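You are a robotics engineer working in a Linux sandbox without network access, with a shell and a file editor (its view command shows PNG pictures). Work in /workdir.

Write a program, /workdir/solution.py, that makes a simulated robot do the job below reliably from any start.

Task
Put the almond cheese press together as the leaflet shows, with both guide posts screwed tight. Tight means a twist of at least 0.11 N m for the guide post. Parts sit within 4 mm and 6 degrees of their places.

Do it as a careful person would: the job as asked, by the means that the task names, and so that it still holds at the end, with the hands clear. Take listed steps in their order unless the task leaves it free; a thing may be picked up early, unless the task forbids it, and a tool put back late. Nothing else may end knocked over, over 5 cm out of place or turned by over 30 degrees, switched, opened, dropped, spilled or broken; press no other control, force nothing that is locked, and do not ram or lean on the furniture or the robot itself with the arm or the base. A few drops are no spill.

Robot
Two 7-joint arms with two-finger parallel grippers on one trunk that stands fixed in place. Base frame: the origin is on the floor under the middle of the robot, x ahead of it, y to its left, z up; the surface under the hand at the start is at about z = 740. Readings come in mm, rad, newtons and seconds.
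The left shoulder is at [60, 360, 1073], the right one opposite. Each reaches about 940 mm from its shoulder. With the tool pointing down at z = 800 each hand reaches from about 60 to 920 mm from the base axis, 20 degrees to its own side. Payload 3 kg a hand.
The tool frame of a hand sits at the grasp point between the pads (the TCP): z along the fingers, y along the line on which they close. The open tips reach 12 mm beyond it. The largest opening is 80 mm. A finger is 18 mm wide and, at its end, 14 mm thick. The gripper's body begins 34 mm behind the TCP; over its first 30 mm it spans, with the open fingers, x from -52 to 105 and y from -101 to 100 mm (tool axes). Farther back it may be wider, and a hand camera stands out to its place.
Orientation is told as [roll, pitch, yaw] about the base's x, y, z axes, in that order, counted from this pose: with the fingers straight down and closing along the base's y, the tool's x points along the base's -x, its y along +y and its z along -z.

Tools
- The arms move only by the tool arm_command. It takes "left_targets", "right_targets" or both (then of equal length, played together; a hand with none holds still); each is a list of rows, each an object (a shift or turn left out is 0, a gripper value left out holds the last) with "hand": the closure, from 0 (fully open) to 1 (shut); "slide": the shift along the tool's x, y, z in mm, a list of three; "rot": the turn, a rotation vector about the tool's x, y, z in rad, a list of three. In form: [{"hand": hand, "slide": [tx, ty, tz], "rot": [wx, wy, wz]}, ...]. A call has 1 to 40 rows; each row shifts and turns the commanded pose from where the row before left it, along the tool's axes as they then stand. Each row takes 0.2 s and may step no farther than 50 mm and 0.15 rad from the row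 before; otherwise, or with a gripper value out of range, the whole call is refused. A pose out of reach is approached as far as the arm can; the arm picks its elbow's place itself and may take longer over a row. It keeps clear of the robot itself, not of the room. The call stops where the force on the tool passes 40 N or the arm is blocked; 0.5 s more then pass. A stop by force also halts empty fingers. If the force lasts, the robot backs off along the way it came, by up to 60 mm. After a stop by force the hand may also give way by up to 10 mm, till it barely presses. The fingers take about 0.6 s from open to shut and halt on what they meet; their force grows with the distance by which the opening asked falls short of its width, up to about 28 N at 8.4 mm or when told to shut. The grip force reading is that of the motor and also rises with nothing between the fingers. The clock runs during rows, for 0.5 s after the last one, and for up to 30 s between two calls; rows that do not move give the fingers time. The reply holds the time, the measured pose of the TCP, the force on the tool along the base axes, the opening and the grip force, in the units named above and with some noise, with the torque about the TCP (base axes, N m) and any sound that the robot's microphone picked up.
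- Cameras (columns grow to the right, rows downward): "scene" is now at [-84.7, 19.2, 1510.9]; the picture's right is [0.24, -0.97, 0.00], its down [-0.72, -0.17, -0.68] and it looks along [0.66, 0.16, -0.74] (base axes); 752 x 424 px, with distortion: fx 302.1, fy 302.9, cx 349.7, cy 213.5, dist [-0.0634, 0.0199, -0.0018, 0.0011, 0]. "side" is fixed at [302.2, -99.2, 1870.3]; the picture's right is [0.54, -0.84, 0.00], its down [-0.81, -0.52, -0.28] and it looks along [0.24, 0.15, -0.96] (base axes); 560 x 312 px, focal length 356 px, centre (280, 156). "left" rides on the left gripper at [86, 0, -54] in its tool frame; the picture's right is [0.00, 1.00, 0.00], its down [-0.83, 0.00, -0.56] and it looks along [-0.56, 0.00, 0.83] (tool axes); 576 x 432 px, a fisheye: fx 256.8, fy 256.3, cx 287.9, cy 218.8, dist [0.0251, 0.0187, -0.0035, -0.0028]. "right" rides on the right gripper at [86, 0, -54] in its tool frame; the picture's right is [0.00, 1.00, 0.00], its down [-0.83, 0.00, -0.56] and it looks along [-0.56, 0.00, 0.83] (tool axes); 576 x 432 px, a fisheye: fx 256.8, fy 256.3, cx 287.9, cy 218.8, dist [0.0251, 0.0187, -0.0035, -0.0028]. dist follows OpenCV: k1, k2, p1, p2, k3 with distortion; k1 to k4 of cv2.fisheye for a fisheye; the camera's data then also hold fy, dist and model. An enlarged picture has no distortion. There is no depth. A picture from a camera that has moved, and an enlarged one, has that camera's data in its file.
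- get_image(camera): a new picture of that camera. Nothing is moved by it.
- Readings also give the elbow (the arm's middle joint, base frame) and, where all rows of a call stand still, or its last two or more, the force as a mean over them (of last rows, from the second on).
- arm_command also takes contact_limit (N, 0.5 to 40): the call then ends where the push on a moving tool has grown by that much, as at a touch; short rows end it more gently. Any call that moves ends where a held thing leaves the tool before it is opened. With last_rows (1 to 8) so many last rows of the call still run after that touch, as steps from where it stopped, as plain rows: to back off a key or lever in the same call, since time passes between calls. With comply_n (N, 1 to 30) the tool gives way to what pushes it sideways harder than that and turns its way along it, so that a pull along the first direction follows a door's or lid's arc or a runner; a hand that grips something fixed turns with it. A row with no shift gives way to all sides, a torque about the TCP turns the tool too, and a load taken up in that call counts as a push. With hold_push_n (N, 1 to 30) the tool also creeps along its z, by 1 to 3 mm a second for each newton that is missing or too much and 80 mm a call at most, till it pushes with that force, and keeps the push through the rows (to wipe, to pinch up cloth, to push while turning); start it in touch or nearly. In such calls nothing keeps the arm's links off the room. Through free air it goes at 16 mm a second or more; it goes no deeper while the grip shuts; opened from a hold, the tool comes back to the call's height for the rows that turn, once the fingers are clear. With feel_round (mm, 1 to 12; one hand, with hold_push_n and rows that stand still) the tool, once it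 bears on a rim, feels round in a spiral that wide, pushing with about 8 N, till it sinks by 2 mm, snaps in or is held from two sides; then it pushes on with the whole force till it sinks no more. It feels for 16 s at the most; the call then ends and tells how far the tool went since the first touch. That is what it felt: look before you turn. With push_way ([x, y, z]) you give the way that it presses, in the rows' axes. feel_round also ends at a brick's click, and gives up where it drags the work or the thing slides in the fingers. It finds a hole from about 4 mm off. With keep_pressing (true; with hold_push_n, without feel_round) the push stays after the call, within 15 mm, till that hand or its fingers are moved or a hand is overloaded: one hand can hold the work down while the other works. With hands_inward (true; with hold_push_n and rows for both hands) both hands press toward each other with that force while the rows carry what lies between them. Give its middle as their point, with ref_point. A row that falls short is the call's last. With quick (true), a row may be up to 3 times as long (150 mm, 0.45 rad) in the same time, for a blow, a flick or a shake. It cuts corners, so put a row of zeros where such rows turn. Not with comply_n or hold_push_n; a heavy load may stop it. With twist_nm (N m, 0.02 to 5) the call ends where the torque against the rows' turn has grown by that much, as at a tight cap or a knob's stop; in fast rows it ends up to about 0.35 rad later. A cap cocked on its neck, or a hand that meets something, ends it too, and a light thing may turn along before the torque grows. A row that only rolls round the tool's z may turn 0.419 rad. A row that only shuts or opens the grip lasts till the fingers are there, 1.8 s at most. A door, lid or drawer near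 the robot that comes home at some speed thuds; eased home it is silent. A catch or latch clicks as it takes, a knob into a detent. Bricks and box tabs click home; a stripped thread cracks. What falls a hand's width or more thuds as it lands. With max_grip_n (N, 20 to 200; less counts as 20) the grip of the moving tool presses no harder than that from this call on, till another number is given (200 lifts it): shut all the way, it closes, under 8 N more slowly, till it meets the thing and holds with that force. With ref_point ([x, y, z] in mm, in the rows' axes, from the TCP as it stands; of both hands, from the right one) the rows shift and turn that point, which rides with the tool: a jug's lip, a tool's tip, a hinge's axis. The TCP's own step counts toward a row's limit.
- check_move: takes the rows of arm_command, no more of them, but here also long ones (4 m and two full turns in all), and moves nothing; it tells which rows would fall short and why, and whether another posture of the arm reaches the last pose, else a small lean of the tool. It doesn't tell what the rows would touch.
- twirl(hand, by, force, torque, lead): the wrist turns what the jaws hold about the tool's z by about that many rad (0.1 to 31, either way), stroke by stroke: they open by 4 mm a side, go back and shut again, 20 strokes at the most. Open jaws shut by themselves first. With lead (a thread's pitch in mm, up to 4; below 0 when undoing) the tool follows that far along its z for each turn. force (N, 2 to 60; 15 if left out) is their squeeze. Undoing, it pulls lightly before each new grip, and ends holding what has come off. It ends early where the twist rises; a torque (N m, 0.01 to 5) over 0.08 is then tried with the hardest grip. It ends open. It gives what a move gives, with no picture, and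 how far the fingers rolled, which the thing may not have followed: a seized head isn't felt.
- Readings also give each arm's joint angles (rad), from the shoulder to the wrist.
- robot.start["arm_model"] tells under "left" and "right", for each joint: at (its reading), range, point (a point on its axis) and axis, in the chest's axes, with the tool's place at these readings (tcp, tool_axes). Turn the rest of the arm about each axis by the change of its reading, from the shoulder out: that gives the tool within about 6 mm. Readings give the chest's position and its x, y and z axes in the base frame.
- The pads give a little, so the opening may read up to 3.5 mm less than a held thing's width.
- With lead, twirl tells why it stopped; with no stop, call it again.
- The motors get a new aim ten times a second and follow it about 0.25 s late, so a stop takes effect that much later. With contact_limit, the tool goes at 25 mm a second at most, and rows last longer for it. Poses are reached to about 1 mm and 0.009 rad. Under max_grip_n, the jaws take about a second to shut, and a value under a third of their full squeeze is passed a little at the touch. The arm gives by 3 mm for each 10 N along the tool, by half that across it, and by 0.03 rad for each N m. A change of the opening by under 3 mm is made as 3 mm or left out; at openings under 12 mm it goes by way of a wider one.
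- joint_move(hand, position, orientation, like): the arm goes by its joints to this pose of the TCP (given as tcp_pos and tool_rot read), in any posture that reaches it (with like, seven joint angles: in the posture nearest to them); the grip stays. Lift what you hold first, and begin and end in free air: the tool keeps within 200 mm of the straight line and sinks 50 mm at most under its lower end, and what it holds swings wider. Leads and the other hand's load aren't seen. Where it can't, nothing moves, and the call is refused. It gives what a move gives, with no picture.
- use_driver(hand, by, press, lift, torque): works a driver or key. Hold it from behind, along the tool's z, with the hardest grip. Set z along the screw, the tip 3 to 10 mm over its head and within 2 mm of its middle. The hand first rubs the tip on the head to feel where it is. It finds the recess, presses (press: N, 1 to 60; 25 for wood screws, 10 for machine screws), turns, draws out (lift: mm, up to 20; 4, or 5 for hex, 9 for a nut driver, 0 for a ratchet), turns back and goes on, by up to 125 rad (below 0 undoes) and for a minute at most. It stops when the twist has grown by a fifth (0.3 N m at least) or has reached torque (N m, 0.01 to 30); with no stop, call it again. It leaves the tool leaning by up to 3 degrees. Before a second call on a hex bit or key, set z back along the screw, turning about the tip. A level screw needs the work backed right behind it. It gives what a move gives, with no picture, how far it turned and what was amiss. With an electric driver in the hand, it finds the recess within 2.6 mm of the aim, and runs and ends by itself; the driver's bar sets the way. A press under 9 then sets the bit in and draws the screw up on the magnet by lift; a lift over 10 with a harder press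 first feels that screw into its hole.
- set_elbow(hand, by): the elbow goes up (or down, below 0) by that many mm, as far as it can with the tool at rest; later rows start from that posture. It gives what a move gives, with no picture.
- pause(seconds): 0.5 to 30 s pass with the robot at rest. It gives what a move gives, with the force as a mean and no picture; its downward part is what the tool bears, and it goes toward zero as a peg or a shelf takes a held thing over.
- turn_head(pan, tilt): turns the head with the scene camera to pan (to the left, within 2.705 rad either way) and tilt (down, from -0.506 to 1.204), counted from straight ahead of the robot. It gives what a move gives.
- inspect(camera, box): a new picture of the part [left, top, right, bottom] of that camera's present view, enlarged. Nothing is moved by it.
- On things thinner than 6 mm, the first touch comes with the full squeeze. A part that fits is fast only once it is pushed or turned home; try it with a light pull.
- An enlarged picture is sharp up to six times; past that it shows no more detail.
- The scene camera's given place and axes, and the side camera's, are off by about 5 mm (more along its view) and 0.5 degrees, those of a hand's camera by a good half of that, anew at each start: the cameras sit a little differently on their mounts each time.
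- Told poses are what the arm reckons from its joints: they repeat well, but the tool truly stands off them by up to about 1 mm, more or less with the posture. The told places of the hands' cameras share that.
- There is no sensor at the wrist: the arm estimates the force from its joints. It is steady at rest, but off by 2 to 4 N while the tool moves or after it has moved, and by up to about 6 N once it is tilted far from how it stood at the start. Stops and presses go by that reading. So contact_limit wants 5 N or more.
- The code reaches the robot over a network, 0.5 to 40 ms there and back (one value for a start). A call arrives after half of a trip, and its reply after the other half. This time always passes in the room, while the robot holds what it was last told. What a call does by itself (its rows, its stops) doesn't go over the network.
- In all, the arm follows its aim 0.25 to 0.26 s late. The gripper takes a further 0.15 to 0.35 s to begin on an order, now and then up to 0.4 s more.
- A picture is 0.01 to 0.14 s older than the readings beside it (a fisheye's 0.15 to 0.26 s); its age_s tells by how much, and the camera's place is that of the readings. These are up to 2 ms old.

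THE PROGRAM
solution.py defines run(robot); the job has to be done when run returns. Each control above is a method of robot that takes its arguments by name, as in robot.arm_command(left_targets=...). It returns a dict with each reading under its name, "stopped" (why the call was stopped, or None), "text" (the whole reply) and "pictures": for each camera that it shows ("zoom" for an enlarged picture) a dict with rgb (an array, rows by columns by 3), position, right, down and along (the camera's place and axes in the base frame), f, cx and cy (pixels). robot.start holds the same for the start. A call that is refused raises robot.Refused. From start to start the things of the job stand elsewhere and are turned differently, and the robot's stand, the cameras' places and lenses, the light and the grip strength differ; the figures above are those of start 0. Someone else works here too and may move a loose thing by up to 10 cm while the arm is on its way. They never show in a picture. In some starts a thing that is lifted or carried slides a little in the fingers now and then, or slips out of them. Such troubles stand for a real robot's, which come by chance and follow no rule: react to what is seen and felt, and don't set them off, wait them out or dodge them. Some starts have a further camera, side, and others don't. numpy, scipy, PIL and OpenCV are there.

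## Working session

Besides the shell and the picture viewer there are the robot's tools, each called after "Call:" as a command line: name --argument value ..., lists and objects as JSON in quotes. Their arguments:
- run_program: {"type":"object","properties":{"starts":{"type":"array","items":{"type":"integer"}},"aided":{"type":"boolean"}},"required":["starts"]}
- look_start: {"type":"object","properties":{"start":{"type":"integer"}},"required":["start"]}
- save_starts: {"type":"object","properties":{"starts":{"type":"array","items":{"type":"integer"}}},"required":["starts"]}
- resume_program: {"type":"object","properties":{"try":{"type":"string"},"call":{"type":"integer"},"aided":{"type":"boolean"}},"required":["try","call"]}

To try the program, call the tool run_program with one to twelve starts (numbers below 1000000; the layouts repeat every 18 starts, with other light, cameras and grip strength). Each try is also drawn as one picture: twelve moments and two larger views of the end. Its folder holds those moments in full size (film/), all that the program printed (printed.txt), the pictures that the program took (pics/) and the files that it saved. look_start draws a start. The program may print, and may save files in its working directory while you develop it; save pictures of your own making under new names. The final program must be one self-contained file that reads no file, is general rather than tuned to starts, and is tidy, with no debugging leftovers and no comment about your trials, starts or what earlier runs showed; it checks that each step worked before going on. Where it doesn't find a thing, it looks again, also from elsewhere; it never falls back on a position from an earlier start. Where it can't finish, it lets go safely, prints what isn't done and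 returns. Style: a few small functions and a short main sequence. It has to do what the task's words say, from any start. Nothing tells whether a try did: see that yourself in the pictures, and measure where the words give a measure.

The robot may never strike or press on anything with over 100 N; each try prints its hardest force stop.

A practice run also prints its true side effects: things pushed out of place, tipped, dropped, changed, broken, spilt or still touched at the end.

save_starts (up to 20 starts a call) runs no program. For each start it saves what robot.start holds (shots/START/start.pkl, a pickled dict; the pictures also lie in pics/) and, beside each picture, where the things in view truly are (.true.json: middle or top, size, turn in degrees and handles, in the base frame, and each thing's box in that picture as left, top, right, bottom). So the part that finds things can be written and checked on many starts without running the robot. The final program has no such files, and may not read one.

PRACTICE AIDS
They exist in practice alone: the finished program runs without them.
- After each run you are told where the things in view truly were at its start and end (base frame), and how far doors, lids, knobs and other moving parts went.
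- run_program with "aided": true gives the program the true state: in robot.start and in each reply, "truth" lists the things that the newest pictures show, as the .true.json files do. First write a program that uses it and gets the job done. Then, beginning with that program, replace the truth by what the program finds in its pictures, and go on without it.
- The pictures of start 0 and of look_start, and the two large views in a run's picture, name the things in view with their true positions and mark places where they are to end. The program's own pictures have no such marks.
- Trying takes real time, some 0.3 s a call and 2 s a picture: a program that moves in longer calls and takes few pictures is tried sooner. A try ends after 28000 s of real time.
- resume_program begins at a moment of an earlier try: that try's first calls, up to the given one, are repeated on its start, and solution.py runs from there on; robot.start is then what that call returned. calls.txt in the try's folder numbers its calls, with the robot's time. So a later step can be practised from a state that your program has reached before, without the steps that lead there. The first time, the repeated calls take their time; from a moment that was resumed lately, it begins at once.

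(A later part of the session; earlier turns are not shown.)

Call:
run_program --starts '[107,101,111,105,102]' --aided true

```text
start 107: the program ran to its end; ended at 71 s after 52 calls; force stops 0; side effects: none; picture: runs/016_start107/film.png
truly, at the start (base frame, mm): press base middle [658.0, 163.0, 759.0], turned -92.0 degrees; drip tray middle [459.0, 384.0, 752.0], turned -122.0 degrees; cheese mould middle [702.0, -114.0, 767.0], turned -178.0 degrees; follower middle [665.0, -31.0, 777.0], turned 145.0 degrees; iron weight middle [640.0, -219.0, 755.0], turned 101.0 degrees; cheese mould middle [510.0, -27.0, 767.0], turned -25.0 degrees; follower middle [524.0, -154.0, 777.0], turned 4.0 degrees; iron weight middle [821.0, -127.0, 755.0], turned -38.0 degrees; pressing board middle [773.0, 150.0, 761.0], turned -90.0 degrees; tie bar middle [422.0, 161.0, 748.0], turned 31.0 degrees; guide post middle [638.0, 457.0, 838.0], turned -82.0 degrees; guide post middle [648.0, 393.0, 838.0], turned -82.0 degrees; peg block middle [643.0, 425.0, 754.0], turned -82.0 degrees; carrying knob middle [633.0, 580.0, 792.0], turned -90.0 degrees; cheese press leaflet middle [923.0, 182.0, 873.0], turned -87.0 degrees; yellow stick lid middle [593.0, 680.0, 804.0], turned 0.0 degrees
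truly, at the end (base frame, mm): press base middle [658.0, 163.0, 759.0], turned -92.0 degrees; drip tray middle [459.0, 384.0, 752.0], turned -122.0 degrees; cheese mould middle [702.0, -114.0, 767.0], turned -178.0 degrees; follower middle [665.0, -31.0, 777.0], turned 145.0 degrees; iron weight middle [640.0, -219.0, 755.0], turned 101.0 degrees; cheese mould middle [510.0, -27.0, 767.0], turned -25.0 degrees; follower middle [524.0, -154.0, 777.0], turned 4.0 degrees; iron weight middle [821.0, -127.0, 755.0], turned -38.0 degrees; pressing board middle [773.0, 150.0, 761.0], turned -90.0 degrees; tie bar middle [422.0, 161.0, 748.0], turned 31.0 degrees; guide post middle [638.0, 457.0, 838.0], turned -82.0 degrees; guide post middle [648.0, 393.0, 838.0], turned -82.0 degrees; cheese press leaflet middle [923.0, 182.0, 873.0], turned -87.0 degrees
CAL q 0.79 0.81 free [ 0.52 -0.78  0.51]  [-0.79 -0.03]
CAL q 0.78 0.78 free [ 0.25 -0.    0.63]  [-0.35 -1.  ]
real 125 s cpu 14 s

start 101: the program ran to its end; ended at 71 s after 51 calls; force stops 0; side effects: none; picture: runs/016_start101/film.png
truly, at the start (base frame, mm): press base middle [709.0, 90.0, 759.0], turned -87.0 degrees; drip tray middle [541.0, 311.0, 752.0], turned 148.0 degrees; cheese mould middle [750.0, -302.0, 767.0], turned -87.0 degrees; follower middle [582.0, -131.0, 777.0], turned -86.0 degrees; iron weight middle [769.0, -105.0, 755.0], turned -85.0 degrees; cheese mould middle [546.0, -302.0, 767.0], turned -6.0 degrees; follower middle [459.0, 84.0, 777.0], turned -147.0 degrees; iron weight middle [832.0, -193.0, 755.0], turned -160.0 degrees; pressing board middle [832.0, 101.0, 761.0], turned -96.0 degrees; tie bar middle [588.0, 78.0, 748.0], turned -91.0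 degrees; guide post middle [784.0, 356.0, 838.0], turned -61.0 degrees; guide post middle [815.0, 300.0, 838.0], turned -61.0 degrees; carrying knob middle [683.0, 530.0, 792.0], turned -90.0 degrees; peg block middle [799.0, 328.0, 754.0], turned -61.0 degrees
truly, at the end (base frame, mm): press base middle [709.0, 90.0, 759.0], turned -87.0 degrees; drip tray middle [541.0, 311.0, 752.0], turned 148.0 degrees; cheese mould middle [750.0, -302.0, 767.0], turned -87.0 degrees; follower middle [582.0, -131.0, 777.0], turned -86.0 degrees; iron weight middle [769.0, -105.0, 755.0], turned -85.0 degrees; cheese mould middle [546.0, -302.0, 767.0], turned -6.0 degrees; follower middle [459.0, 84.0, 777.0], turned -147.0 degrees; iron weight middle [832.0, -193.0, 755.0], turned -160.0 degrees; pressing board middle [832.0, 101.0, 761.0], turned -96.0 degrees; tie bar middle [588.0, 78.0, 748.0], turned -91.0 degrees; guide post middle [784.0, 356.0, 838.0], turned -61.0 degrees; guide post middle [815.0, 300.0, 838.0], turned -61.0 degrees; cheese press leaflet middle [985.0, 192.0, 873.0], turned -91.0 degrees
CAL q 0.81 0.81 free [ 0.16 -0.98 -0.  ]  [-0.19 -0.14]
CAL q 0.79 0.81 free [0.02 0.1  0.72]  [0.79 0.87]
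real 128 s cpu 15 s

start 111: the program ran to its end; ended at 72 s after 51 calls; force stops 0; side effects: none; picture: runs/016_start111/film.png
truly, at the start (base frame, mm): press base middle [663.0, 56.0, 759.0], turned -87.0 degrees; drip tray middle [569.0, 300.0, 752.0], turned -10.0 degrees; cheese mould middle [437.0, -119.0, 767.0], turned -42.0 degrees; follower middle [460.0, 73.0, 777.0], turned -166.0 degrees; iron weight middle [554.0, -298.0, 755.0], turned -86.0 degrees; cheese mould middle [592.0, -163.0, 767.0], turned 83.0 degrees; follower middle [885.0, -249.0, 777.0], turned 155.0 degrees; iron weight middle [738.0, -182.0, 755.0], turned -160.0 degrees; pressing board middle [774.0, 55.0, 761.0], turned -87.0 degrees; tie bar middle [544.0, 18.0, 748.0], turned 90.0 degrees; guide post middle [750.0, 328.0, 838.0], turned -81.0 degrees; guide post middle [761.0, 265.0, 838.0], turned -81.0 degrees; peg block middle [755.0, 297.0, 754.0], turned -81.0 degrees; carrying knob middle [633.0, 480.0, 792.0], turned -90.0 degrees; cheese press leaflet middle [929.0, 71.0, 873.0], turned -89.0 degrees; pink stick lid middle [636.0, 580.0, 804.0], turned 0.0 degrees
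truly, at the end (base frame, mm): press base middle [663.0, 56.0, 759.0], turned -87.0 degrees; drip tray middle [569.0, 300.0, 752.0], turned -10.0 degrees; cheese mould middle [437.0, -119.0, 767.0], turned -42.0 degrees; follower middle [460.0, 73.0, 777.0], turned -166.0 degrees; iron weight middle [554.0, -298.0, 755.0], turned -86.0 degrees; cheese mould middle [592.0, -163.0, 767.0], turned 83.0 degrees; follower middle [885.0, -249.0, 777.0], turned 155.0 degrees; iron weight middle [738.0, -182.0, 755.0], turned -160.0 degrees; pressing board middle [774.0, 55.0, 761.0], turned -87.0 degrees; tie bar middle [544.0, 18.0, 748.0], turned 90.0 degrees; guide post middle [750.0, 328.0, 838.0], turned -81.0 degrees; guide post middle [761.0, 265.0, 838.0], turned -81.0 degrees; cheese press leaflet middle [929.0, 71.0, 873.0], turned -89.0 degrees
CAL q 0.81 0.84 free [ 0.45 -0.02  1.03]  [-0.17  0.78]
CAL q 0.78 0.80 free [0.41 0.3  1.19]  [-0.94  0.5 ]
real 127 s cpu 13 s

start 105: the program ran to its end; ended at 72 s after 52 calls; force stops 0; side effects: none; picture: runs/016_start105/film.png
truly, at the start (base frame, mm): press base middle [699.0, 162.0, 759.0], turned -94.0 degrees; drip tray middle [562.0, 421.0, 752.0], turned 38.0 degrees; cheese mould middle [708.0, -77.0, 767.0], turned -151.0 degrees; follower middle [546.0, -117.0, 777.0], turned 74.0 degrees; iron weight middle [824.0, -214.0, 755.0], turned 42.0 degrees; cheese mould middle [579.0, -13.0, 767.0], turned -9.0 degrees; follower middle [650.0, -258.0, 777.0], turned -67.0 degrees; iron weight middle [816.0, -77.0, 755.0], turned -43.0 degrees; pressing board middle [810.0, 119.0, 761.0], turned -91.0 degrees; tie bar middle [487.0, 153.0, 748.0], turned -107.0 degrees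; guide post middle [783.0, 421.0, 838.0], turned -97.0 degrees; guide post middle [776.0, 358.0, 838.0], turned -97.0 degrees; peg block middle [779.0, 389.0, 754.0], turned -97.0 degrees; carrying knob middle [683.0, 580.0, 792.0], turned -90.0 degrees
truly, at the end (base frame, mm): press base middle [699.0, 162.0, 759.0], turned -94.0 degrees; drip tray middle [562.0, 421.0, 752.0], turned 38.0 degrees; cheese mould middle [708.0, -77.0, 767.0], turned -151.0 degrees; follower middle [546.0, -117.0, 777.0], turned 74.0 degrees; iron weight middle [824.0, -214.0, 755.0], turned 42.0 degrees; cheese mould middle [579.0, -13.0, 767.0], turned -9.0 degrees; follower middle [650.0, -258.0, 777.0], turned -67.0 degrees; iron weight middle [816.0, -77.0, 755.0], turned -43.0 degrees; pressing board middle [810.0, 119.0, 761.0], turned -91.0 degrees; tie bar middle [487.0, 153.0, 748.0], turned -107.0 degrees; guide post middle [783.0, 421.0, 838.0], turned -97.0 degrees; guide post middle [776.0, 358.0, 838.0], turned -97.0 degrees; cheese press leaflet middle [969.0, 143.0, 873.0], turned -89.0 degrees
CAL q 0.76 0.77 free [ 0.97 -0.75  0.71]  [0.2  0.42]
CAL q 0.78 0.78 free [ 0.02 -0.26  0.5 ]  [ 0.31 -0.09]
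real 123 s cpu 13 s

start 102: the program ran to its end; ended at 70 s after 52 calls; force stops 0; side effects: none; picture: runs/016_start102/film.png
truly, at the start (base frame, mm): press base middle [704.0, 109.0, 759.0], turned -88.0 degrees; drip tray middle [537.0, 383.0, 752.0], turned 65.0 degrees; cheese mould middle [598.0, -141.0, 767.0], turned -140.0 degrees; follower middle [515.0, 92.0, 777.0], turned -87.0 degrees; iron weight middle [729.0, -213.0, 755.0], turned -79.0 degrees; cheese mould middle [525.0, -284.0, 767.0], turned -32.0 degrees; follower middle [756.0, -120.0, 777.0], turned 141.0 degrees; iron weight middle [810.0, -320.0, 755.0], turned 124.0 degrees; pressing board middle [819.0, 117.0, 761.0], turned -91.0 degrees; tie bar middle [607.0, 50.0, 748.0], turned -90.0 degrees; guide post middle [754.0, 353.0, 838.0], turned -83.0 degrees; guide post middle [761.0, 289.0, 838.0], turned -83.0 degrees; peg block middle [758.0, 321.0, 754.0], turned -83.0 degrees; carrying knob middle [683.0, 530.0, 792.0], turned -90.0 degrees
truly, at the end (base frame, mm): press base middle [704.0, 109.0, 759.0], turned -88.0 degrees; drip tray middle [537.0, 383.0, 752.0], turned 65.0 degrees; cheese mould middle [598.0, -141.0, 767.0], turned -140.0 degrees; follower middle [515.0, 92.0, 777.0], turned -87.0 degrees; iron weight middle [729.0, -213.0, 755.0], turned -79.0 degrees; cheese mould middle [525.0, -284.0, 767.0], turned -32.0 degrees; follower middle [756.0, -120.0, 777.0], turned 141.0 degrees; iron weight middle [810.0, -320.0, 755.0], turned 124.0 degrees; pressing board middle [819.0, 117.0, 761.0], turned -91.0 degrees; tie bar middle [607.0, 50.0, 748.0], turned -90.0 degrees; guide post middle [754.0, 353.0, 838.0], turned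 -83.0 degrees; guide post middle [761.0, 289.0, 838.0], turned -83.0 degrees; cheese press leaflet middle [971.0, 99.0, 873.0], turned -89.0 degrees; peg block middle [758.0, 321.0, 754.0], turned -83.0 degrees
CAL q 0.79 0.80 free [ 0.51 -0.66  1.2 ]  [-0.81  0.33]
CAL q 0.77 0.77 free [0.62 0.2  0.69]  [-0.41  0.09]
real 124 s cpu 14 s
```

```bash
cd /workdir/dev; wc -l *.py; cat build.sh; cat a_geom.py
```

```text
   234 a_geom.py
   153 b_vision.py
    63 base0.py
    92 bundle.py
   198 c_find.py
    18 common.py
   132 d_arm.py
    30 e1.py
    44 e2.py
    26 e3.py
    14 e4.py
   217 e_cell.py
     4 ed.py
   107 f_plan.py
   307 g_job.py
    11 mont.py
    37 ortho.py
    10 show.py
    26 t_cal.py
    32 t_cal2.py
    32 t_col.py
    31 t_det.py
    32 t_dims.py
    16 t_fing.py
    27 t_hunt.py
    10 t_lay.py
    28 t_lie.py
    25 t_model.py
    30 t_pad.py
     7 t_pad2.py
    23 t_pad3.py
    13 t_pad4.py
    20 t_pad5.py
    31 t_plan.py
    20 t_stat.py
    21 x1.py
    19 x2.py
    17 x3.py
    15 x4.py
     1 z_cfg.py
   160 z_dev.py
  2333 total
#!/bin/bash
# usage: build.sh [extra files]
cd /workdir/dev; cat a_geom.py b_vision.py c_find.py d_arm.py e_cell.py f_plan.py g_job.py "$@" > ../solution.py; python3 -m py_compile ../solution.py && wc -l ../solution.py
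"""Assemble the almond cheese press: posts, tray, moulds, followers, board, weights, tie bar.

Every part is a model of upright prisms. The models are matched to the pictures to find,
grip, seat and check the parts, and they keep the hands clear of everything else.
Lengths are in mm, angles in rad, poses are 4x4 matrices in the robot's base frame.
"""
import copy
import itertools
from collections import namedtuple
from contextlib import suppress
from functools import lru_cache

import cv2
import numpy as np
from numpy.linalg import inv, norm
from scipy.ndimage import uniform_filter
from scipy.optimize import least_squares
from scipy.spatial import Delaunay, cKDTree
from scipy.spatial.transform import Rotation

TABLE = 740.0


class Trouble(Exception):
    """A step did not go as planned."""


# ---------------------------------------------------------------- geometry

def pose(x=0.0, y=0.0, z=0.0, yaw=0.0, pitch=0.0, roll=0.0):
    T = np.eye(4)
    T[:3, :3] = Rotation.from_euler("xyz", [roll, pitch, yaw]).as_matrix()
    T[:3, 3] = x, y, z
    return T


def twist(v):
    """The pose made of a shift v[:3] and a rotation vector v[3:]."""
    T = np.eye(4)
    T[:3, :3] = Rotation.from_rotvec(v[3:]).as_matrix()
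    T[:3, 3] = v[:3]
    return T


def about(frame, v):
    """The move that a twist makes when it is counted in the frame."""
    return frame @ twist(v) @ inv(frame)


def carry(T, points):
    return points @ T[:3, :3].T + T[:3, 3]


def heading(T):
    return np.arctan2(T[1, 0], T[0, 0])


def lean(T):
    return np.arccos(np.clip(T[2, 2], -1, 1))


def lifted(T, height):
    return pose(z=height) @ T


def wrap(angle):
    return (angle + np.pi) % (2 * np.pi) - np.pi


Prism = namedtuple("Prism", "length width low high corner x y", defaults=(6.0, 0.0, 0.0))


def rod(diameter, low, high, x=0.0):
    return Prism(diameter, diameter, low, high, diameter / 2, x)


def pair(diameter, low, high, x):
    return [rod(diameter, low, high, x), rod(diameter, low, high, -x)]


SOLIDS = {
    "base": [Prism(244, 112, 0, 26), Prism(170, 97.4, 26, 30.6), *pair(8, 26, 37.5, 100), *pair(6, 30, 39, 100)],
    "post": [rod(20, 0, 149.5), rod(17, 140, 151), rod(12, 151, 167), rod(8, 160, 169)],
    "tray": [Prism(153, 78.6, 0, 24, 7.2)],
    "mould": [rod(58, 0, 55)],
    "follower": [rod(49, 1.5, 10.5), rod(46, 5, 12), rod(24, 12, 74), rod(22, 70, 75)],
    "board": [Prism(240, 52, 0, 16), *pair(10, 16, 40.5, 48), *pair(7, 30, 42, 48)],
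    "weight": [rod(54, 0, 31)],
    "bar": [Prism(232, 30, 0, 16)],
    "stand": [Prism(120, 60, 0, 14)],
    "leaflet": [Prism(420, 303, -4, 0, 0.5, 0, 151.5)],
}
# Cavities and, where they have no height, mere lines on the surface.
HOLES = {
    "base": [Prism(155.5, 81.5, 26, 30.6, 0.5)],
    "post": [rod(20, 10, 10)],
    "tray": [Prism(148, 73.6, 3, 24, 4.5), *pair(60, 4.5, 4.5, 38), *pair(63, 9, 9, 38)],
    "mould": [rod(53, 4, 55), rod(50, 52, 52)],
    "board": pair(22, 0, 16, 100),
    "weight": [rod(14.5, 0, 31), rod(11.2, 29, 29)],
    "bar": pair(13, 0, 16, 100),
}


class Thing:
    def __init__(self, kind, T, solids=None):
        self.kind, self.T = kind, T
        self.solids, self.holes = solids or SOLIDS[kind], HOLES.get(kind, [])

    def at(self, T):
        return Thing(self.kind, T, self.solids)

    @property
    def xy(self):
        return self.T[:2, 3]

    @property
    def middle(self):
        return carry(self.T, np.array([0, 0, max(s.high for s in self.solids) / 2]))

    def distance(self, points):
        """Signed distance of the points from the thing's surface."""
        p = carry(inv(self.T), points)
        best = np.full(len(p), np.inf)
        for s in self.solids:
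            u = np.abs(p[:, 0] - s.x) - s.length / 2 + s.corner
            v = np.abs(p[:, 1] - s.y) - s.width / 2 + s.corner
            side = np.hypot(np.maximum(u, 0), np.maximum(v, 0)) + np.minimum(np.maximum(u, v), 0) - s.corner
            end = np.maximum(s.low - p[:, 2], p[:, 2] - s.high)
            best = np.minimum(best, np.hypot(np.maximum(side, 0), np.maximum(end, 0))
                              + np.minimum(np.maximum(side, end), 0))
        return best

    def hides(self, points, eye, margin):
        """Whether the thing, grown by margin, lies between each point and the eye."""
        p, e = carry(inv(self.T), points), carry(inv(self.T), eye)
        start, step = p @ FACES.T, (e - p) @ FACES.T + 1e-9

        def within(bounds):
            t = (bounds - start) / step
            return np.where(step < 0, t, 0).max(1).clip(0), np.where(step > 0, t, 1).min(1).clip(max=1)

        voids = [within(extent(s) + 0.4 + abs(margin * FACES[:, 2])) for s in self.holes if s.low < s.high]
        hidden = np.zeros(len(p), bool)
        for enter, leave in (within(extent(s) + margin) for s in self.solids):
            hidden |= (enter < leave) & ~np.any([(a <= enter) & (b >= leave) for a, b in voids], axis=0)
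        return hidden

    def bottom(self):
        """The height of the thing's lowest point."""
        return self.T[2, 3] - max(breadth(s, -self.T[2, :3]) for s in self.solids)

    def surface(self):
        return carry(self.T, np.vstack([skin(s) for s in self.solids]))

    def core(self):
        """Forty points spread through the thing, a little under its surface."""
        points = self.surface()
        points = points[np.linspace(0, len(points) - 1, 40).astype(int)]
        return points + 0.15 * (points.mean(0) - points)


FACES = np.array([[np.cos(a), np.sin(a), 0] for a in np.arange(32) * np.pi / 16] + [[0, 0, 1], [0, 0, -1]])


def breadth(s, way):
    """How far a prism reaches along a direction."""
    x, y, z = way
    return (x * s.x + y * s.y + max(z * s.low, z * s.high) + s.corner * np.hypot(x, y)
            + abs(x) * (s.length / 2 - s.corner) + abs(y) * (s.width / 2 - s.corner))


@lru_cache(None)
def extent(s):
    return np.array([breadth(s, way) for way in FACES])


@lru_cache(None)
def outline(s, spacing=4.0):
    """Points round a prism's cross section, in order, with their outward normals."""
    points, normals = [], []
    half = np.array([s.length, s.width]) / 2 - s.corner
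    arc = max(2, round(s.corner * np.pi / 2 / spacing), 0 if half.any() or spacing > 4 else 6)
    corners = half * [[1, 1], [-1, 1], [-1, -1], [1, -1], [1, 1]]
    for k, (a, b) in enumerate(zip(corners, corners[1:])):
        count = round(norm(b - a) / spacing / 1.5)
        angles = np.pi / 2 * (k + np.r_[(np.arange(arc) + 0.5) / arc, np.ones(count)])
        share = np.r_[np.zeros(arc), (np.arange(count) + 0.5) / max(count, 1)]
        normals.append(np.c_[np.cos(angles), np.sin(angles), 0 * angles])
        points.append(np.c_[a + share[:, None] * (b - a) + [s.x, s.y], 0 * share] + s.corner * normals[-1])
    return np.vstack(points), np.vstack(normals)


@lru_cache(None)
def skin(s):
    """Points about 12 mm apart on a prism's surface."""
    ring = outline(s, 9.0)[0]
    levels = np.linspace(s.low, s.high, 2 + int((s.high - s.low) / 14))
    across = [mid + np.linspace(-0.5, 0.5, 2 + int(size / 14))[1:-1] * size
              for mid, size in ((s.x, s.length), (s.y, s.width))]
    caps = np.array(list(itertools.product(*across, (s.low, s.high)))).reshape(-1, 3)
    return np.vstack([ring + [0, 0, z] for z in levels] + [caps])


def edges(things, eye, others=()):
    """The points of the things' edges and silhouettes that the eye sees, with their directions."""
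    points, ways = [], []
    for thing in things:
        e = carry(inv(thing.T), eye)
        p, w = [], []
        for s in thing.solids + thing.holes:
            ring, normals = outline(s)
            for z in (s.high,) if s in thing.holes else (s.low, s.high):
                p.append(ring + [0, 0, z])
                w.append(np.cross([0, 0, 1], normals))
        for s in thing.solids:
            ring, normals = outline(s)
            facing = ((e - ring) * normals).sum(1)
            levels = np.arange(s.low + 2, s.high - 1, 3.0)[:, None] * [0, 0, 1]
            for i in np.flatnonzero(facing * np.roll(facing, 1) < 0):
                share = facing[i] / (facing[i] - facing[i - 1])
                bulge = s.corner * (1 / norm((normals[i] + normals[i - 1]) / 2) - 1) * 4 * share * (1 - share)
                p.append(ring[i] + share * (ring[i - 1] - ring[i]) + bulge * normals[i] + levels)
                w.append(0 * levels + [0, 0, 1])
        points.append(carry(thing.T, np.vstack(p)))
        ways.append(np.vstack(w) @ thing.T[:3, :3].T)
    points, ways = np.vstack(points), np.vstack(ways)
    for group, margin in ((things, -0.35), (others, 2.0)):
        for thing in group:
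            seen = ~thing.hides(points, eye, margin)
            points, ways = points[seen], ways[seen]
    return points, ways
```

```bash
cd /workdir/dev; cat b_vision.py
```

```text
# ---------------------------------------------------------------- pictures

def camera_pose(pic):
    T = np.eye(4)
    T[:3, :3] = Rotation.from_matrix(np.array([pic["right"], pic["down"], pic["along"]]).T).as_matrix()
    T[:3, 3] = pic["position"]
    return T


def pixels(pic, camera, points):
    """Where points appear in a picture with the lens of pic, taken from the pose camera."""
    x, y, z = np.moveaxis(carry(inv(camera), points), -1, 0)
    if pic.get("model") == "fisheye":
        radius = np.hypot(x, y) + 1e-9
        angle = np.arctan2(radius, z)
        scale = angle * np.polyval([*pic["dist"][::-1], 1], angle ** 2) / radius
    else:
        scale = 1 / np.maximum(z, 1.0)
        if "dist" in pic:
            scale = scale * np.polyval([*pic["dist"][1::-1], 1], (x * x + y * y) * scale ** 2)
    return np.stack([pic["f"] * x * scale + pic["cx"], pic.get("fy", pic["f"]) * y * scale + pic["cy"]], -1)


def sample(image, uv):
    """Interpolated values of an image at a 2-D array of pixels, 0 outside it."""
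    uv = uv.astype(np.float32)
    return np.concatenate([cv2.remap(image, part, None, cv2.INTER_LINEAR)
                           for part in np.array_split(uv, 1 + len(uv) // 30000)])


OPPONENT = np.array([[1 / 3, 1 / 3, 1 / 3], [2, -2, 0], [0.5, 0.5, -1]], np.float32)


class View:
    """A picture, the pose of its camera and the robot's own parts that may block it."""

    def __init__(self, pic, T, blockers=()):
        self.pic, self.T, self.blockers = pic, T, list(blockers)
        self.eye = self.T[:3, 3]
        logs = np.log(pic["rgb"].astype(np.float32) + 20)
        self.colour = cv2.GaussianBlur(logs @ OPPONENT.T, (0, 0), 1.0)
        gx, gy = (cv2.Sobel(self.colour, -1, *d, scale=1 / 8) for d in ((1, 0), (0, 1)))
        strength = np.sqrt((gx * gx + gy * gy).sum(2, keepdims=True))
        doubled = np.dstack([(gx * gx - gy * gy).sum(2), 2 * (gx * gy).sum(2)])
        self.orientation = doubled / (strength ** 2 + 0.035 ** 2)

    def pixels(self, points):
        return pixels(self.pic, self.T, points)

    def pixel_size(self, points):
        return norm(points - self.eye, axis=-1) / self.pic["f"]

    def contains(self, uv):
        size = np.array(self.colour.shape[1::-1])
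        lens = size[0] / 2 if self.pic.get("model") == "fisheye" else np.inf
        return ((uv > 3) & (uv < size - 4)).all(-1) & (norm(uv - size / 2, axis=-1) < lens)

    def edges(self, things, others=(), spacing=4.0):
        """Visible edge points so many pixels apart, their pixels and the edges' normals in the picture."""
        points, ways = edges(things, self.eye, self.blockers + list(others))
        uv = self.pixels(points)
        along = self.pixels(points + 0.1 * ways) - uv
        normals = along[:, ::-1] * [1, -1] / (norm(along, axis=1, keepdims=True) + 1e-9)
        keep = np.flatnonzero(self.contains(uv))
        keep = keep[np.unique(uv[keep] // spacing @ [1, 1e6], return_index=True)[1]]
        return points[keep], uv[keep], normals[keep]

    def agreement(self, uv, normals, blur):
        """For each row of pixels: how well the picture's edges run the way the model's do."""
        field = cv2.GaussianBlur(self.orientation, (0, 0), max(blur, 0.3))
        x, y = normals.T
        return (sample(field, uv) * np.c_[x * x - y * y, 2 * x * y]).sum(2).mean(1)

    def match(self, things, others, radius):
        """For each visible edge point: its normal, the nearest clear edge along it, and if there is one."""
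        points, uv, normals = self.edges(things, others)
        if len(points) == 0:
            return points, normals, uv, np.zeros(0, bool)
        steps = np.linspace(-1, 1, 41)
        span = np.maximum(radius / self.pixel_size(points), 2.0)
        line = uv[:, None] + (span[:, None] * steps)[..., None] * normals[:, None]
        half = 0.8 * normals[:, None]
        change = norm(sample(self.colour, line + half) - sample(self.colour, line - half), axis=2)
        peaks = np.pad((change[:, 1:-1] >= change[:, :-2]) & (change[:, 1:-1] > change[:, 2:]), ((0, 0), (1, 1)))
        merit = change * peaks * np.exp(-steps ** 2)
        return points, normals, line[np.arange(len(uv)), merit.argmax(1)], merit.max(1) > 0.03


def shifted(things, move):
    return [t.at(move @ t.T) for t in things]


def search(views, things, frame, grid, others=(), step=1.5):
    """The move, among the twists of the grid about frame, that lays the things best on the pictures."""
    turns, scores = Rotation.from_rotvec(grid[:, 3:]).as_matrix(), -1e-9 * norm(grid, axis=1)
    for view in views:
        points, _, normals = view.edges(things, others)
        if len(points) >= 10:
            keep = slice(None, None, 1 + len(points) * len(views) // 200)
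            local, blur = carry(inv(frame), points[keep]), 0.5 * step / view.pixel_size(points).mean()
            for k in np.array_split(np.arange(len(grid)), 1 + len(grid) // 4000):
                moved = local @ turns[k].transpose(0, 2, 1) + grid[k, None, :3]
                scores[k] += view.agreement(view.pixels(carry(frame, moved)), normals[keep], blur)
    return about(frame, grid[scores.argmax()])


def grid_of(*axes):
    """All twists with each component within (limit, step), or 0 where the axis is given as 0."""
    ranges = [np.arange(-a[0], a[0] + 1e-6, a[1]) if a else [0.0] for a in axes]
    return np.array(list(itertools.product(*ranges)))


def refine(views, things, frame, sigma, others=(), radii=(2.5, 1.2, 0.7), mount=np.zeros(6), pivot=np.eye(4)):
    """Fit a rigid group of things to the pictures' edges.

    sigma and mount tell how far the group (about frame) and the camera (about pivot) may be off.
    Returns the group's move, the camera's correction and the share of the edges that were found.
    """
    scale, x = np.r_[sigma, mount], np.zeros(12)

    def unpack(x):
        return about(frame, x[:6] * sigma), about(pivot, x[6:] * mount)

    for radius in radii:
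        move, fix = unpack(x)
        found = [View.match(corrected(v, fix), shifted(things, move), others, radius) for v in views]
        back = inv(move)

        def gaps(x):
            move, fix = unpack(x)
            return np.concatenate([((pixels(v.pic, v.T @ fix, carry(move @ back, p)) - hit) * n).sum(1)
                                   * v.pixel_size(p) for v, (p, n, hit, _) in zip(views, found)])

        valid = np.concatenate([f[3] for f in found])
        if valid.sum() < 10:
            return np.eye(4), np.eye(4), 0.0
        start, gap = x, gaps(x)
        slope = np.array([(gaps(x + 1e-3 * e) - gap) * 1e3 if s else 0 * gap for e, s in zip(np.eye(12), scale)]).T
        for _ in range(5):
            error = gap + slope @ (x - start)
            weight = valid / (1 + (4 * error / radius) ** 2) * 600 * len(views) / len(gap)
            x = x - np.linalg.solve(slope.T @ (weight[:, None] * slope) + np.eye(12), slope.T @ (weight * error) + x)
    size = np.concatenate([v.pixel_size(f[0]) for v, f in zip(views, found)])
    return *unpack(x), float(np.mean(valid & (np.abs(gaps(x)) < np.maximum(0.4, 0.8 * size))))


def corrected(view, fix):
    other = copy.copy(view)
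    other.T = view.T @ fix
    other.eye = other.T[:3, 3]
    return other
```

```bash
cd /workdir/dev; cat c_find.py
```

```text
# ---------------------------------------------------------------- finding things

COUNT = {"base": 1, "leaflet": 1, "board": 1, "bar": 1, "stand": 1, "post": 2, "tray": 1,
         "mould": 2, "follower": 2, "weight": 2}
ROUND = ("post", "mould", "follower", "weight")
REVERSIBLE = ("weight", "bar")
# Bounds on (brightness, redness), both counted from the table's green.
WOOD, PALE = ((-0.7, 0.42), (1.5, 1.2)), ((-0.4, 0.11), (2.0, 0.42))
COLOURS = {"leaflet": PALE, "tray": PALE, "mould": PALE,
           "follower": ((-1.5, 0.38), (0.2, 1.2)), "weight": ((-2.0, 0.06), (-0.1, 0.42))}
AREA = np.array(list(itertools.product(np.arange(260, 1021, 5.0), np.arange(-500, 701, 5.0), [0.0])))


def tint(view):
    """Brightness and redness of each pixel, counted from the table's green."""
    uv = view.pixels(AREA[::13] + [0, 0, TABLE])
    seen = sample(view.colour, uv[view.contains(uv), None])[:, 0]
    seen = seen[seen[:, 0] > 3.6]
    green = np.median(seen[seen[:, 1] <= np.percentile(seen[:, 1], 50)], axis=0)
    return (view.colour - green)[..., :2]


def colouring(view, kind):
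    low, high = COLOURS.get(kind, WOOD)
    colour = tint(view)
    return ((colour > low) & (colour < high)).all(2)


def silhouettes(view, things):
    mask = np.zeros(view.colour.shape[:2], np.uint8)
    for thing in things:
        for s in thing.solids:
            uv = view.pixels(carry(thing.T, skin(s))).clip(-3000, 3000)
            cv2.fillConvexPoly(mask, cv2.convexHull(np.int32(uv.round())), 1)
    return mask


def guesses(view, model, known):
    """Rough poses in which a model may lie about, from its colour and its edges: (score, pose)."""
    coloured = cv2.blur(np.float32(colouring(view, model.kind) & (silhouettes(view, known) == 0)), (5, 5))
    turns = range(-110, -69, 2) if model.kind == "leaflet" else [0] if model.kind in ROUND else range(0, 180, 4)
    for yaw in np.radians(turns):
        points, cells = carry(pose(yaw=yaw), model.core()), AREA
        for probes, share in ((points.mean(0, keepdims=True), 0.2), (points[::5], 0.4), (points, 0.55)):
            if len(cells):
                cells = cells[sample(coloured, view.pixels(cells[:, None] + probes)).mean(1) > share]
        patches = (cells[:, :2] // 70) @ [100, 1]
        for patch in np.unique(patches):
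            near = cells[patches == patch]
            middle = near.mean(0)
            rim, _, normals = view.edges([model.at(pose(*middle, yaw) @ model.T)])
            if len(rim) > 20:
                keep = slice(None, None, 1 + len(rim) // 120)
                scores = view.agreement(view.pixels(rim[keep] + (near - middle)[:, None]), normals[keep],
                                        2.0 / view.pixel_size(middle + model.T[:3, 3]))
                yield scores.max(), pose(*near[scores.argmax()], yaw) @ model.T


def settle(view, things, others, reach=6.0, turn=0.05):
    """The level move that fits resting things to the picture."""
    frame = pose(*things[0].T[:3, 3])
    step = max(1.5, reach / 20)
    turning = len(things) > 1 or things[0].kind not in ROUND or lean(things[0].T) > 0.1
    grid = grid_of((reach, step), (reach, step), 0, 0, 0, turning and (turn, min(turn, step / 100)))
    rough = search([view], things, frame, grid, others, step)
    fine = refine([view], shifted(things, rough), rough @ frame, [3, 3, 1, 0, 0, 0.03 * turning],
                  others, (1.5 * step, 1.2, 0.7))[0]
    return lifted(fine @ rough, -fine[2, 3])


def in_sight(view, things, others):
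    """The share of the things' edges that nothing else hides."""
    return len(view.edges(things, others, 0.01)[0]) / max(1, len(edges(things, view.eye)[0]))


def likeness(view, things, others):
    """How well the picture shows the things, from about 0 (not at all) to 1."""
    _, uv, normals = view.edges(things, others)
    share = in_sight(view, things, others)
    return view.agreement(uv[None], normals, 0.7)[0] * share ** 0.3 if share > 0.2 else 0.0


def follow(view, things, others, reach, turn=0.05):
    """The move to where the picture shows the resting things, or None if it doesn't show them."""
    move = settle(view, things, others, reach, turn)
    return move if likeness(view, shifted(things, move), others) > 0.35 else None


def overlap(a, b):
    return a.distance(b.core()).min() < -3 or b.distance(a.core()).min() < -3


def confirm(candidates, known):
    """Those of the candidates (view, thing) that the pictures bear out, fitted, the best first."""
    fits, found = [], []
    for view, thing in candidates:
        thing = thing.at(settle(view, [thing], known) @ thing.T)
        fits.append((likeness(view, [thing], known), thing))
    for score, thing in sorted(fits, key=lambda fit: -fit[0]):
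        if score > 0.42 and not any(overlap(thing, other) for other in known + found):
            found.append(thing)
    return found


def detect(views, kind, known):
    """The things of a kind that stand on the table and are not among the known ones."""
    rest = pose(z=TABLE + 2, roll=np.radians(60)) if kind == "leaflet" else pose(z=TABLE)
    candidates = []
    for view in views:
        best = []
        for _, T in sorted(guesses(view, Thing(kind, rest), known), key=lambda guess: -guess[0]):
            if len(best) < 5 and all(norm((T - other)[:2] * [150, 0, 150, 1]) > 14 for other in best):
                best.append(T)
        candidates += [(view, Thing(kind, T)) for T in best]
    return confirm(candidates, known)


def attitudes(kind):
    """The ways in which a fallen part may be turned: (roll, pitch, yaw) in degrees."""
    yaws = np.arange(0, 360, 5)
    if kind in ROUND:
        return np.array(list(itertools.product([0], np.arange(0, 181, 7.5), yaws)))
    return np.array(list(itertools.product(np.arange(0, 181, 22.5), np.arange(-45, 46, 7.5), yaws)))


def sketches(views, kind, place, known):
    """Rough poses, of all sorts, in which a part would fill the unexplained patches of its colour."""
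    cells = np.stack(np.mgrid[-240:241:5, -240:241:5, -20:241:5], -1) + np.r_[place, TABLE]
    filled = np.zeros(cells.shape[:3], np.float32)
    for view in views:
        coloured = colouring(view, kind)
        evidence = np.where(silhouettes(view, known), 0.3 * coloured, 2.0 * coloured - 1)
        filled += sample(np.float32(evidence), view.pixels(cells.reshape(-1, cells.shape[2], 3))).reshape(filled.shape)
    filled[cells[..., 2] <= TABLE] = -len(views)
    starts = np.argsort(uniform_filter(filled, 3), axis=None)[-1000:]
    core = Thing(kind, np.eye(4)).core()
    middle, strides, best = core.mean(0), np.array(filled.strides) // filled.itemsize, {}
    for angles in attitudes(kind):
        T = pose(0, 0, 0, *np.radians(angles[::-1])) @ pose(*-middle)
        scores = filled.take(starts[:, None] + np.int32(np.round(carry(T, core) / 5)) @ strides, mode="wrap").mean(1)
        score = scores.max() + 0.1 * (angles[:2] % 90 == 0).all()
        sort = tuple(np.round(2 * T[:3, 2]))
        if sort not in best or score > best[sort][0]:
            best[sort] = score, pose(*cells.reshape(-1, 3)[starts[scores.argmax()]]) @ T
    return [Thing(kind, T) for _, T in sorted(best.values(), key=lambda fit: -fit[0])[:40]]


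def polish(views, thing, others, step):
    """A thing fitted to the pictures in all six degrees of freedom, from some steps off: (likeness, thing)."""
    squares = ((thing.core() - thing.middle) @ thing.T[:3, :3]) ** 2
    unit = np.r_[1, 1, 1, 1 / np.sqrt(squares.sum(1, keepdims=True) - squares).mean(0)]
    scatter = np.random.default_rng(0).normal(size=(1500, 6)) * unit
    for size in (step, step / 2):
        frame = pose(*thing.middle - thing.T[:3, 3]) @ thing.T
        thing = thing.at(search(views, [thing], frame, size * scatter, others, size) @ thing.T)
    thing = thing.at(refine(views, [thing], frame, 2 * step * unit, others, (step, step / 2))[0] @ thing.T)
    return np.mean([likeness(view, [thing], others) for view in views]), thing


def righted(thing):
    """The thing with its frame as upright as its symmetry allows, and level or on the table if it nearly is."""
    T = thing.T
    if thing.kind in REVERSIBLE and T[2, 2] < 0:
        T = T @ pose(z=thing.solids[0].high, roll=np.pi)
    if thing.kind in ROUND:
        T = pose(*T[:3, 3], np.arctan2(T[1, 2], T[0, 2]), lean(T))
    if lean(T) < 0.06:
        T = pose(*T[:3, 3], heading(T))
    gap = thing.at(T).bottom() - TABLE
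    return thing.at(lifted(T, -gap) if gap < 3 else T)


def locate(views, kind, place, known, clues):
    """The part that lies near a place in whatever pose, even on other things, or None."""
    known = [t for t in known if t.distance(np.r_[place, TABLE][None]) < 350]
    things = sketches(views, kind, place, known) + clues
    for step, keep in ((5, 10), (3, 3), (1.5, 1)):
        fits = sorted((polish(views, thing, known, step) for thing in things), key=lambda fit: -fit[0])
        things = [thing for _, thing in fits[:keep]]
    return righted(things[0]) if fits[0][0] > 0.35 else None


def chart(views, known):
    """The cells of bare table, and points that fill whatever else stands on it."""
    cells = AREA[(AREA[:, :2] % 10 == 0).all(1)] + [0, 0, TABLE]
    columns = cells[:, None] + np.arange(0, 131, 10)[:, None] * [0, 0, 1]
    bare, odd = np.zeros(len(cells), bool), np.zeros(columns.shape[:2], bool)
    for view in views:
        colour, uv = tint(view), view.pixels(columns)
        green = cv2.medianBlur(np.uint8((np.abs(colour[..., 1]) < 0.11) & (colour[..., 0] < 0.6)), 5)
        explained = cv2.dilate(silhouettes(view, known), np.ones((11, 11)))
        bare |= sample(np.float32(green), uv)[:, 0] > 0.5
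        odd |= sample(np.float32((green | explained) == 0), uv) > 0.5
    top = Delaunay(cells[bare, :2])
    inside = np.all([top.find_simplex(cells[:, :2] + d) >= 0 for d in ((20, 0), (-20, 0), (0, -20))], axis=0)
    return cells[bare], columns[np.logical_and.accumulate(odd, axis=1) & inside[:, None]]
```

```bash
cd /workdir/dev; cat d_arm.py
```

```text
# ---------------------------------------------------------------- one arm

# A hand pose has z up and the camera toward -x when the fingers point down; FLIP gives the tool frame.
FLIP = np.diag([-1.0, 1.0, -1.0, 1.0])
PALM = [Prism(48, 204, 34, 145), Prism(24, 34, 47, 85, 1.0, 40)]
BODY = PALM + [Prism(34, 24, 52, 87, 1.0, -89), Prism(50, 10, 70, 100, 1.0, -50), rod(92, 100, 260)]


def fingers(opening):
    return [Prism(18, thick, low, high, 1.0, 0.0, side * (opening + thick) / 2)
            for side in (-1, 1) for thick, low, high in ((14, -12, 9), (20, 9, 16), (27, 16, 34))]


class Arm:
    def __init__(self, robot, side):
        self.robot, self.side, self.sign = robot, side, 1 if side == "left" else -1
        self.shoulder = np.array([60, 360 * self.sign, 1073])
        self.home = pose(330, 710 * self.sign, 1100, 0.6 * self.sign)
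        self.load = self.hold = self.way = None
        self.read(robot.start)
        self.lens = robot.start["pictures"][side]
        self.mount = inv(self.T) @ camera_pose(self.lens)

    def read(self, reply):
        self.T = pose(*reply[self.side + "_tcp_pos"], *reply[self.side + "_tool_rot"][::-1])
        self.opening, self.force = reply[self.side + "_grip_width"], norm(reply[self.side + "_contact_force"])
        if self.load:
            self.load.T = self.T @ self.hold
        return reply

    def call(self, control, **arguments):
        """Use one of the robot's controls; returns why it was stopped, or None."""
        try:
            return self.read(getattr(self.robot, control)(**arguments))["stopped"]
        except self.robot.Refused as refusal:
            raise Trouble(f"the {self.side} arm refused: {refusal}") from None

    def command(self, rows, **options):
        for k in range(0, len(rows), 40):
            stopped = self.call("arm_command", **{self.side + "_targets": rows[k:k + 40]}, **options)
            if stopped:
                return stopped
        return None

    def wrist(self, T):
        """Where the wrist lies, in the hand's axes, with the hand at T."""
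        toward = carry(inv(T), self.shoulder)[:2]
        return np.r_[88 * toward / norm(toward), 207]

    def roll(self, T):
        """How far the last joint is from the middle of its range, with the hand at T."""
        x, y, _ = self.wrist(T)
        return wrap(np.arctan2(y, -x) + self.sign * np.pi / 4)

    def stretch(self, T):
        return norm(carry(T, self.wrist(T)) - self.shoulder)

    def bend(self, T):
        """How far the hand at T is bent from the forearm with the elbow up: (sideways, inward)."""
        x, y, z = carry(T, self.wrist(T)) - self.shoulder
        span = norm([x, y, z])
        dip = np.arccos(min(1, (span ** 2 + 47600) / (786 * span))) + 0.21 - np.arcsin(z / span)
        return T[:3, 2] @ pose(yaw=np.arctan2(y, x), pitch=dip)[:3, 1:3]

    def reaches(self, T):
        sideways, inward = self.bend(T)
        return (290 < self.stretch(T) < 706 and abs(self.roll(T)) < 2.6
                and inward > (0.12 if abs(sideways) > 0.1 else -0.3))

    def path(self, start, goal, step, turn=0.13):
        """Poses along the straight line, turning the way that keeps the last joint in its range."""
        ends = []
        for T in (start, goal):
            roll, pitch, yaw = Rotation.from_matrix(T[:3, :3]).as_euler("xyz")
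            x, y, _ = T[:3, 3] - self.shoulder
            expected = np.arctan2(y, x) - self.sign * np.pi / 4 + self.roll(T)
            ends.append(np.r_[T[:3, 3], expected + wrap(yaw - expected), pitch, roll])
        change = ends[1] - ends[0]
        count = int(max(norm(change[:3]) / step, norm(change[3:]) / turn)) + 1
        return [pose(*p) for p in np.linspace(*ends, count + 1)]

    def go(self, goal, step, **options):
        """One straight move; rows count in tenths of a mm and a degree, so each makes up for the last."""
        rows, aim = [], self.T @ FLIP
        for T in self.path(self.T, goal, step)[1:]:
            change = inv(aim) @ T @ FLIP
            slide = change[:3, 3].round(1)
            turn = np.radians(Rotation.from_matrix(change[:3, :3]).as_rotvec(degrees=True).round(1))
            rows.append({"slide": slide.tolist(), "rot": turn.tolist()})
            aim = aim @ twist(np.r_[slide, turn])
        return self.command(rows, **options)

    def move(self, goal, within=3.0):
        """Move through free air till the hand is that near to the goal."""
        for _ in range(4):
            off = inv(goal) @ self.T
            if norm(off[:3, 3]) + 100 * Rotation.from_matrix(off[:3, :3]).magnitude() < within:
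                return
            stopped = self.go(goal, 35.0)
            if stopped or self.force > 18:
                raise Trouble(f"the {self.side} hand was stopped: {stopped or 'something is in the way'}")
        if norm(goal[:3, 3] - self.T[:3, 3]) > 3:
            raise Trouble(f"the {self.side} hand fell short")

    def lower(self, goal):
        """Go down gently to the goal or to a touch."""
        self.go(goal, 3.0, contact_limit=7)

    def aim(self, T):
        """The pose that brings the load's foot to T with the hand turned as it now is."""
        return pose(*(T - self.T @ self.hold)[:3, 3]) @ self.T

    def holds(self):
        """Whether the fingers are as far apart as the grasp is wide."""
        return self.opening > 1.2 and abs(self.opening - self.way.grasp.width) < 4.5

    def grip(self, opening):
        self.command([{"hand": float(np.clip(1 - opening / 80, 0, 1))}])

    def look(self, things=(), margin=16):
        """A picture from the hand's camera, enlarged on the things if there are any."""
        self.command([{}])
        if things:
            uv = pixels(self.lens, self.T @ self.mount, np.vstack([t.surface() for t in things]))
            box = np.r_[uv.min(0) - margin, uv.max(0) + margin].clip([90, 10, 110, 30], [466, 390, 486, 410])
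            pic = self.robot.inspect(camera=self.side, box=[int(b) for b in box])["pictures"]["zoom"]
        else:
            pic = self.robot.get_image(camera=self.side)["pictures"][self.side]
        return View(pic, self.T @ self.mount, [Thing("hand", self.T @ pose(z=5), PALM),
                                               Thing("hand", self.T, fingers(self.opening + 5))])
```

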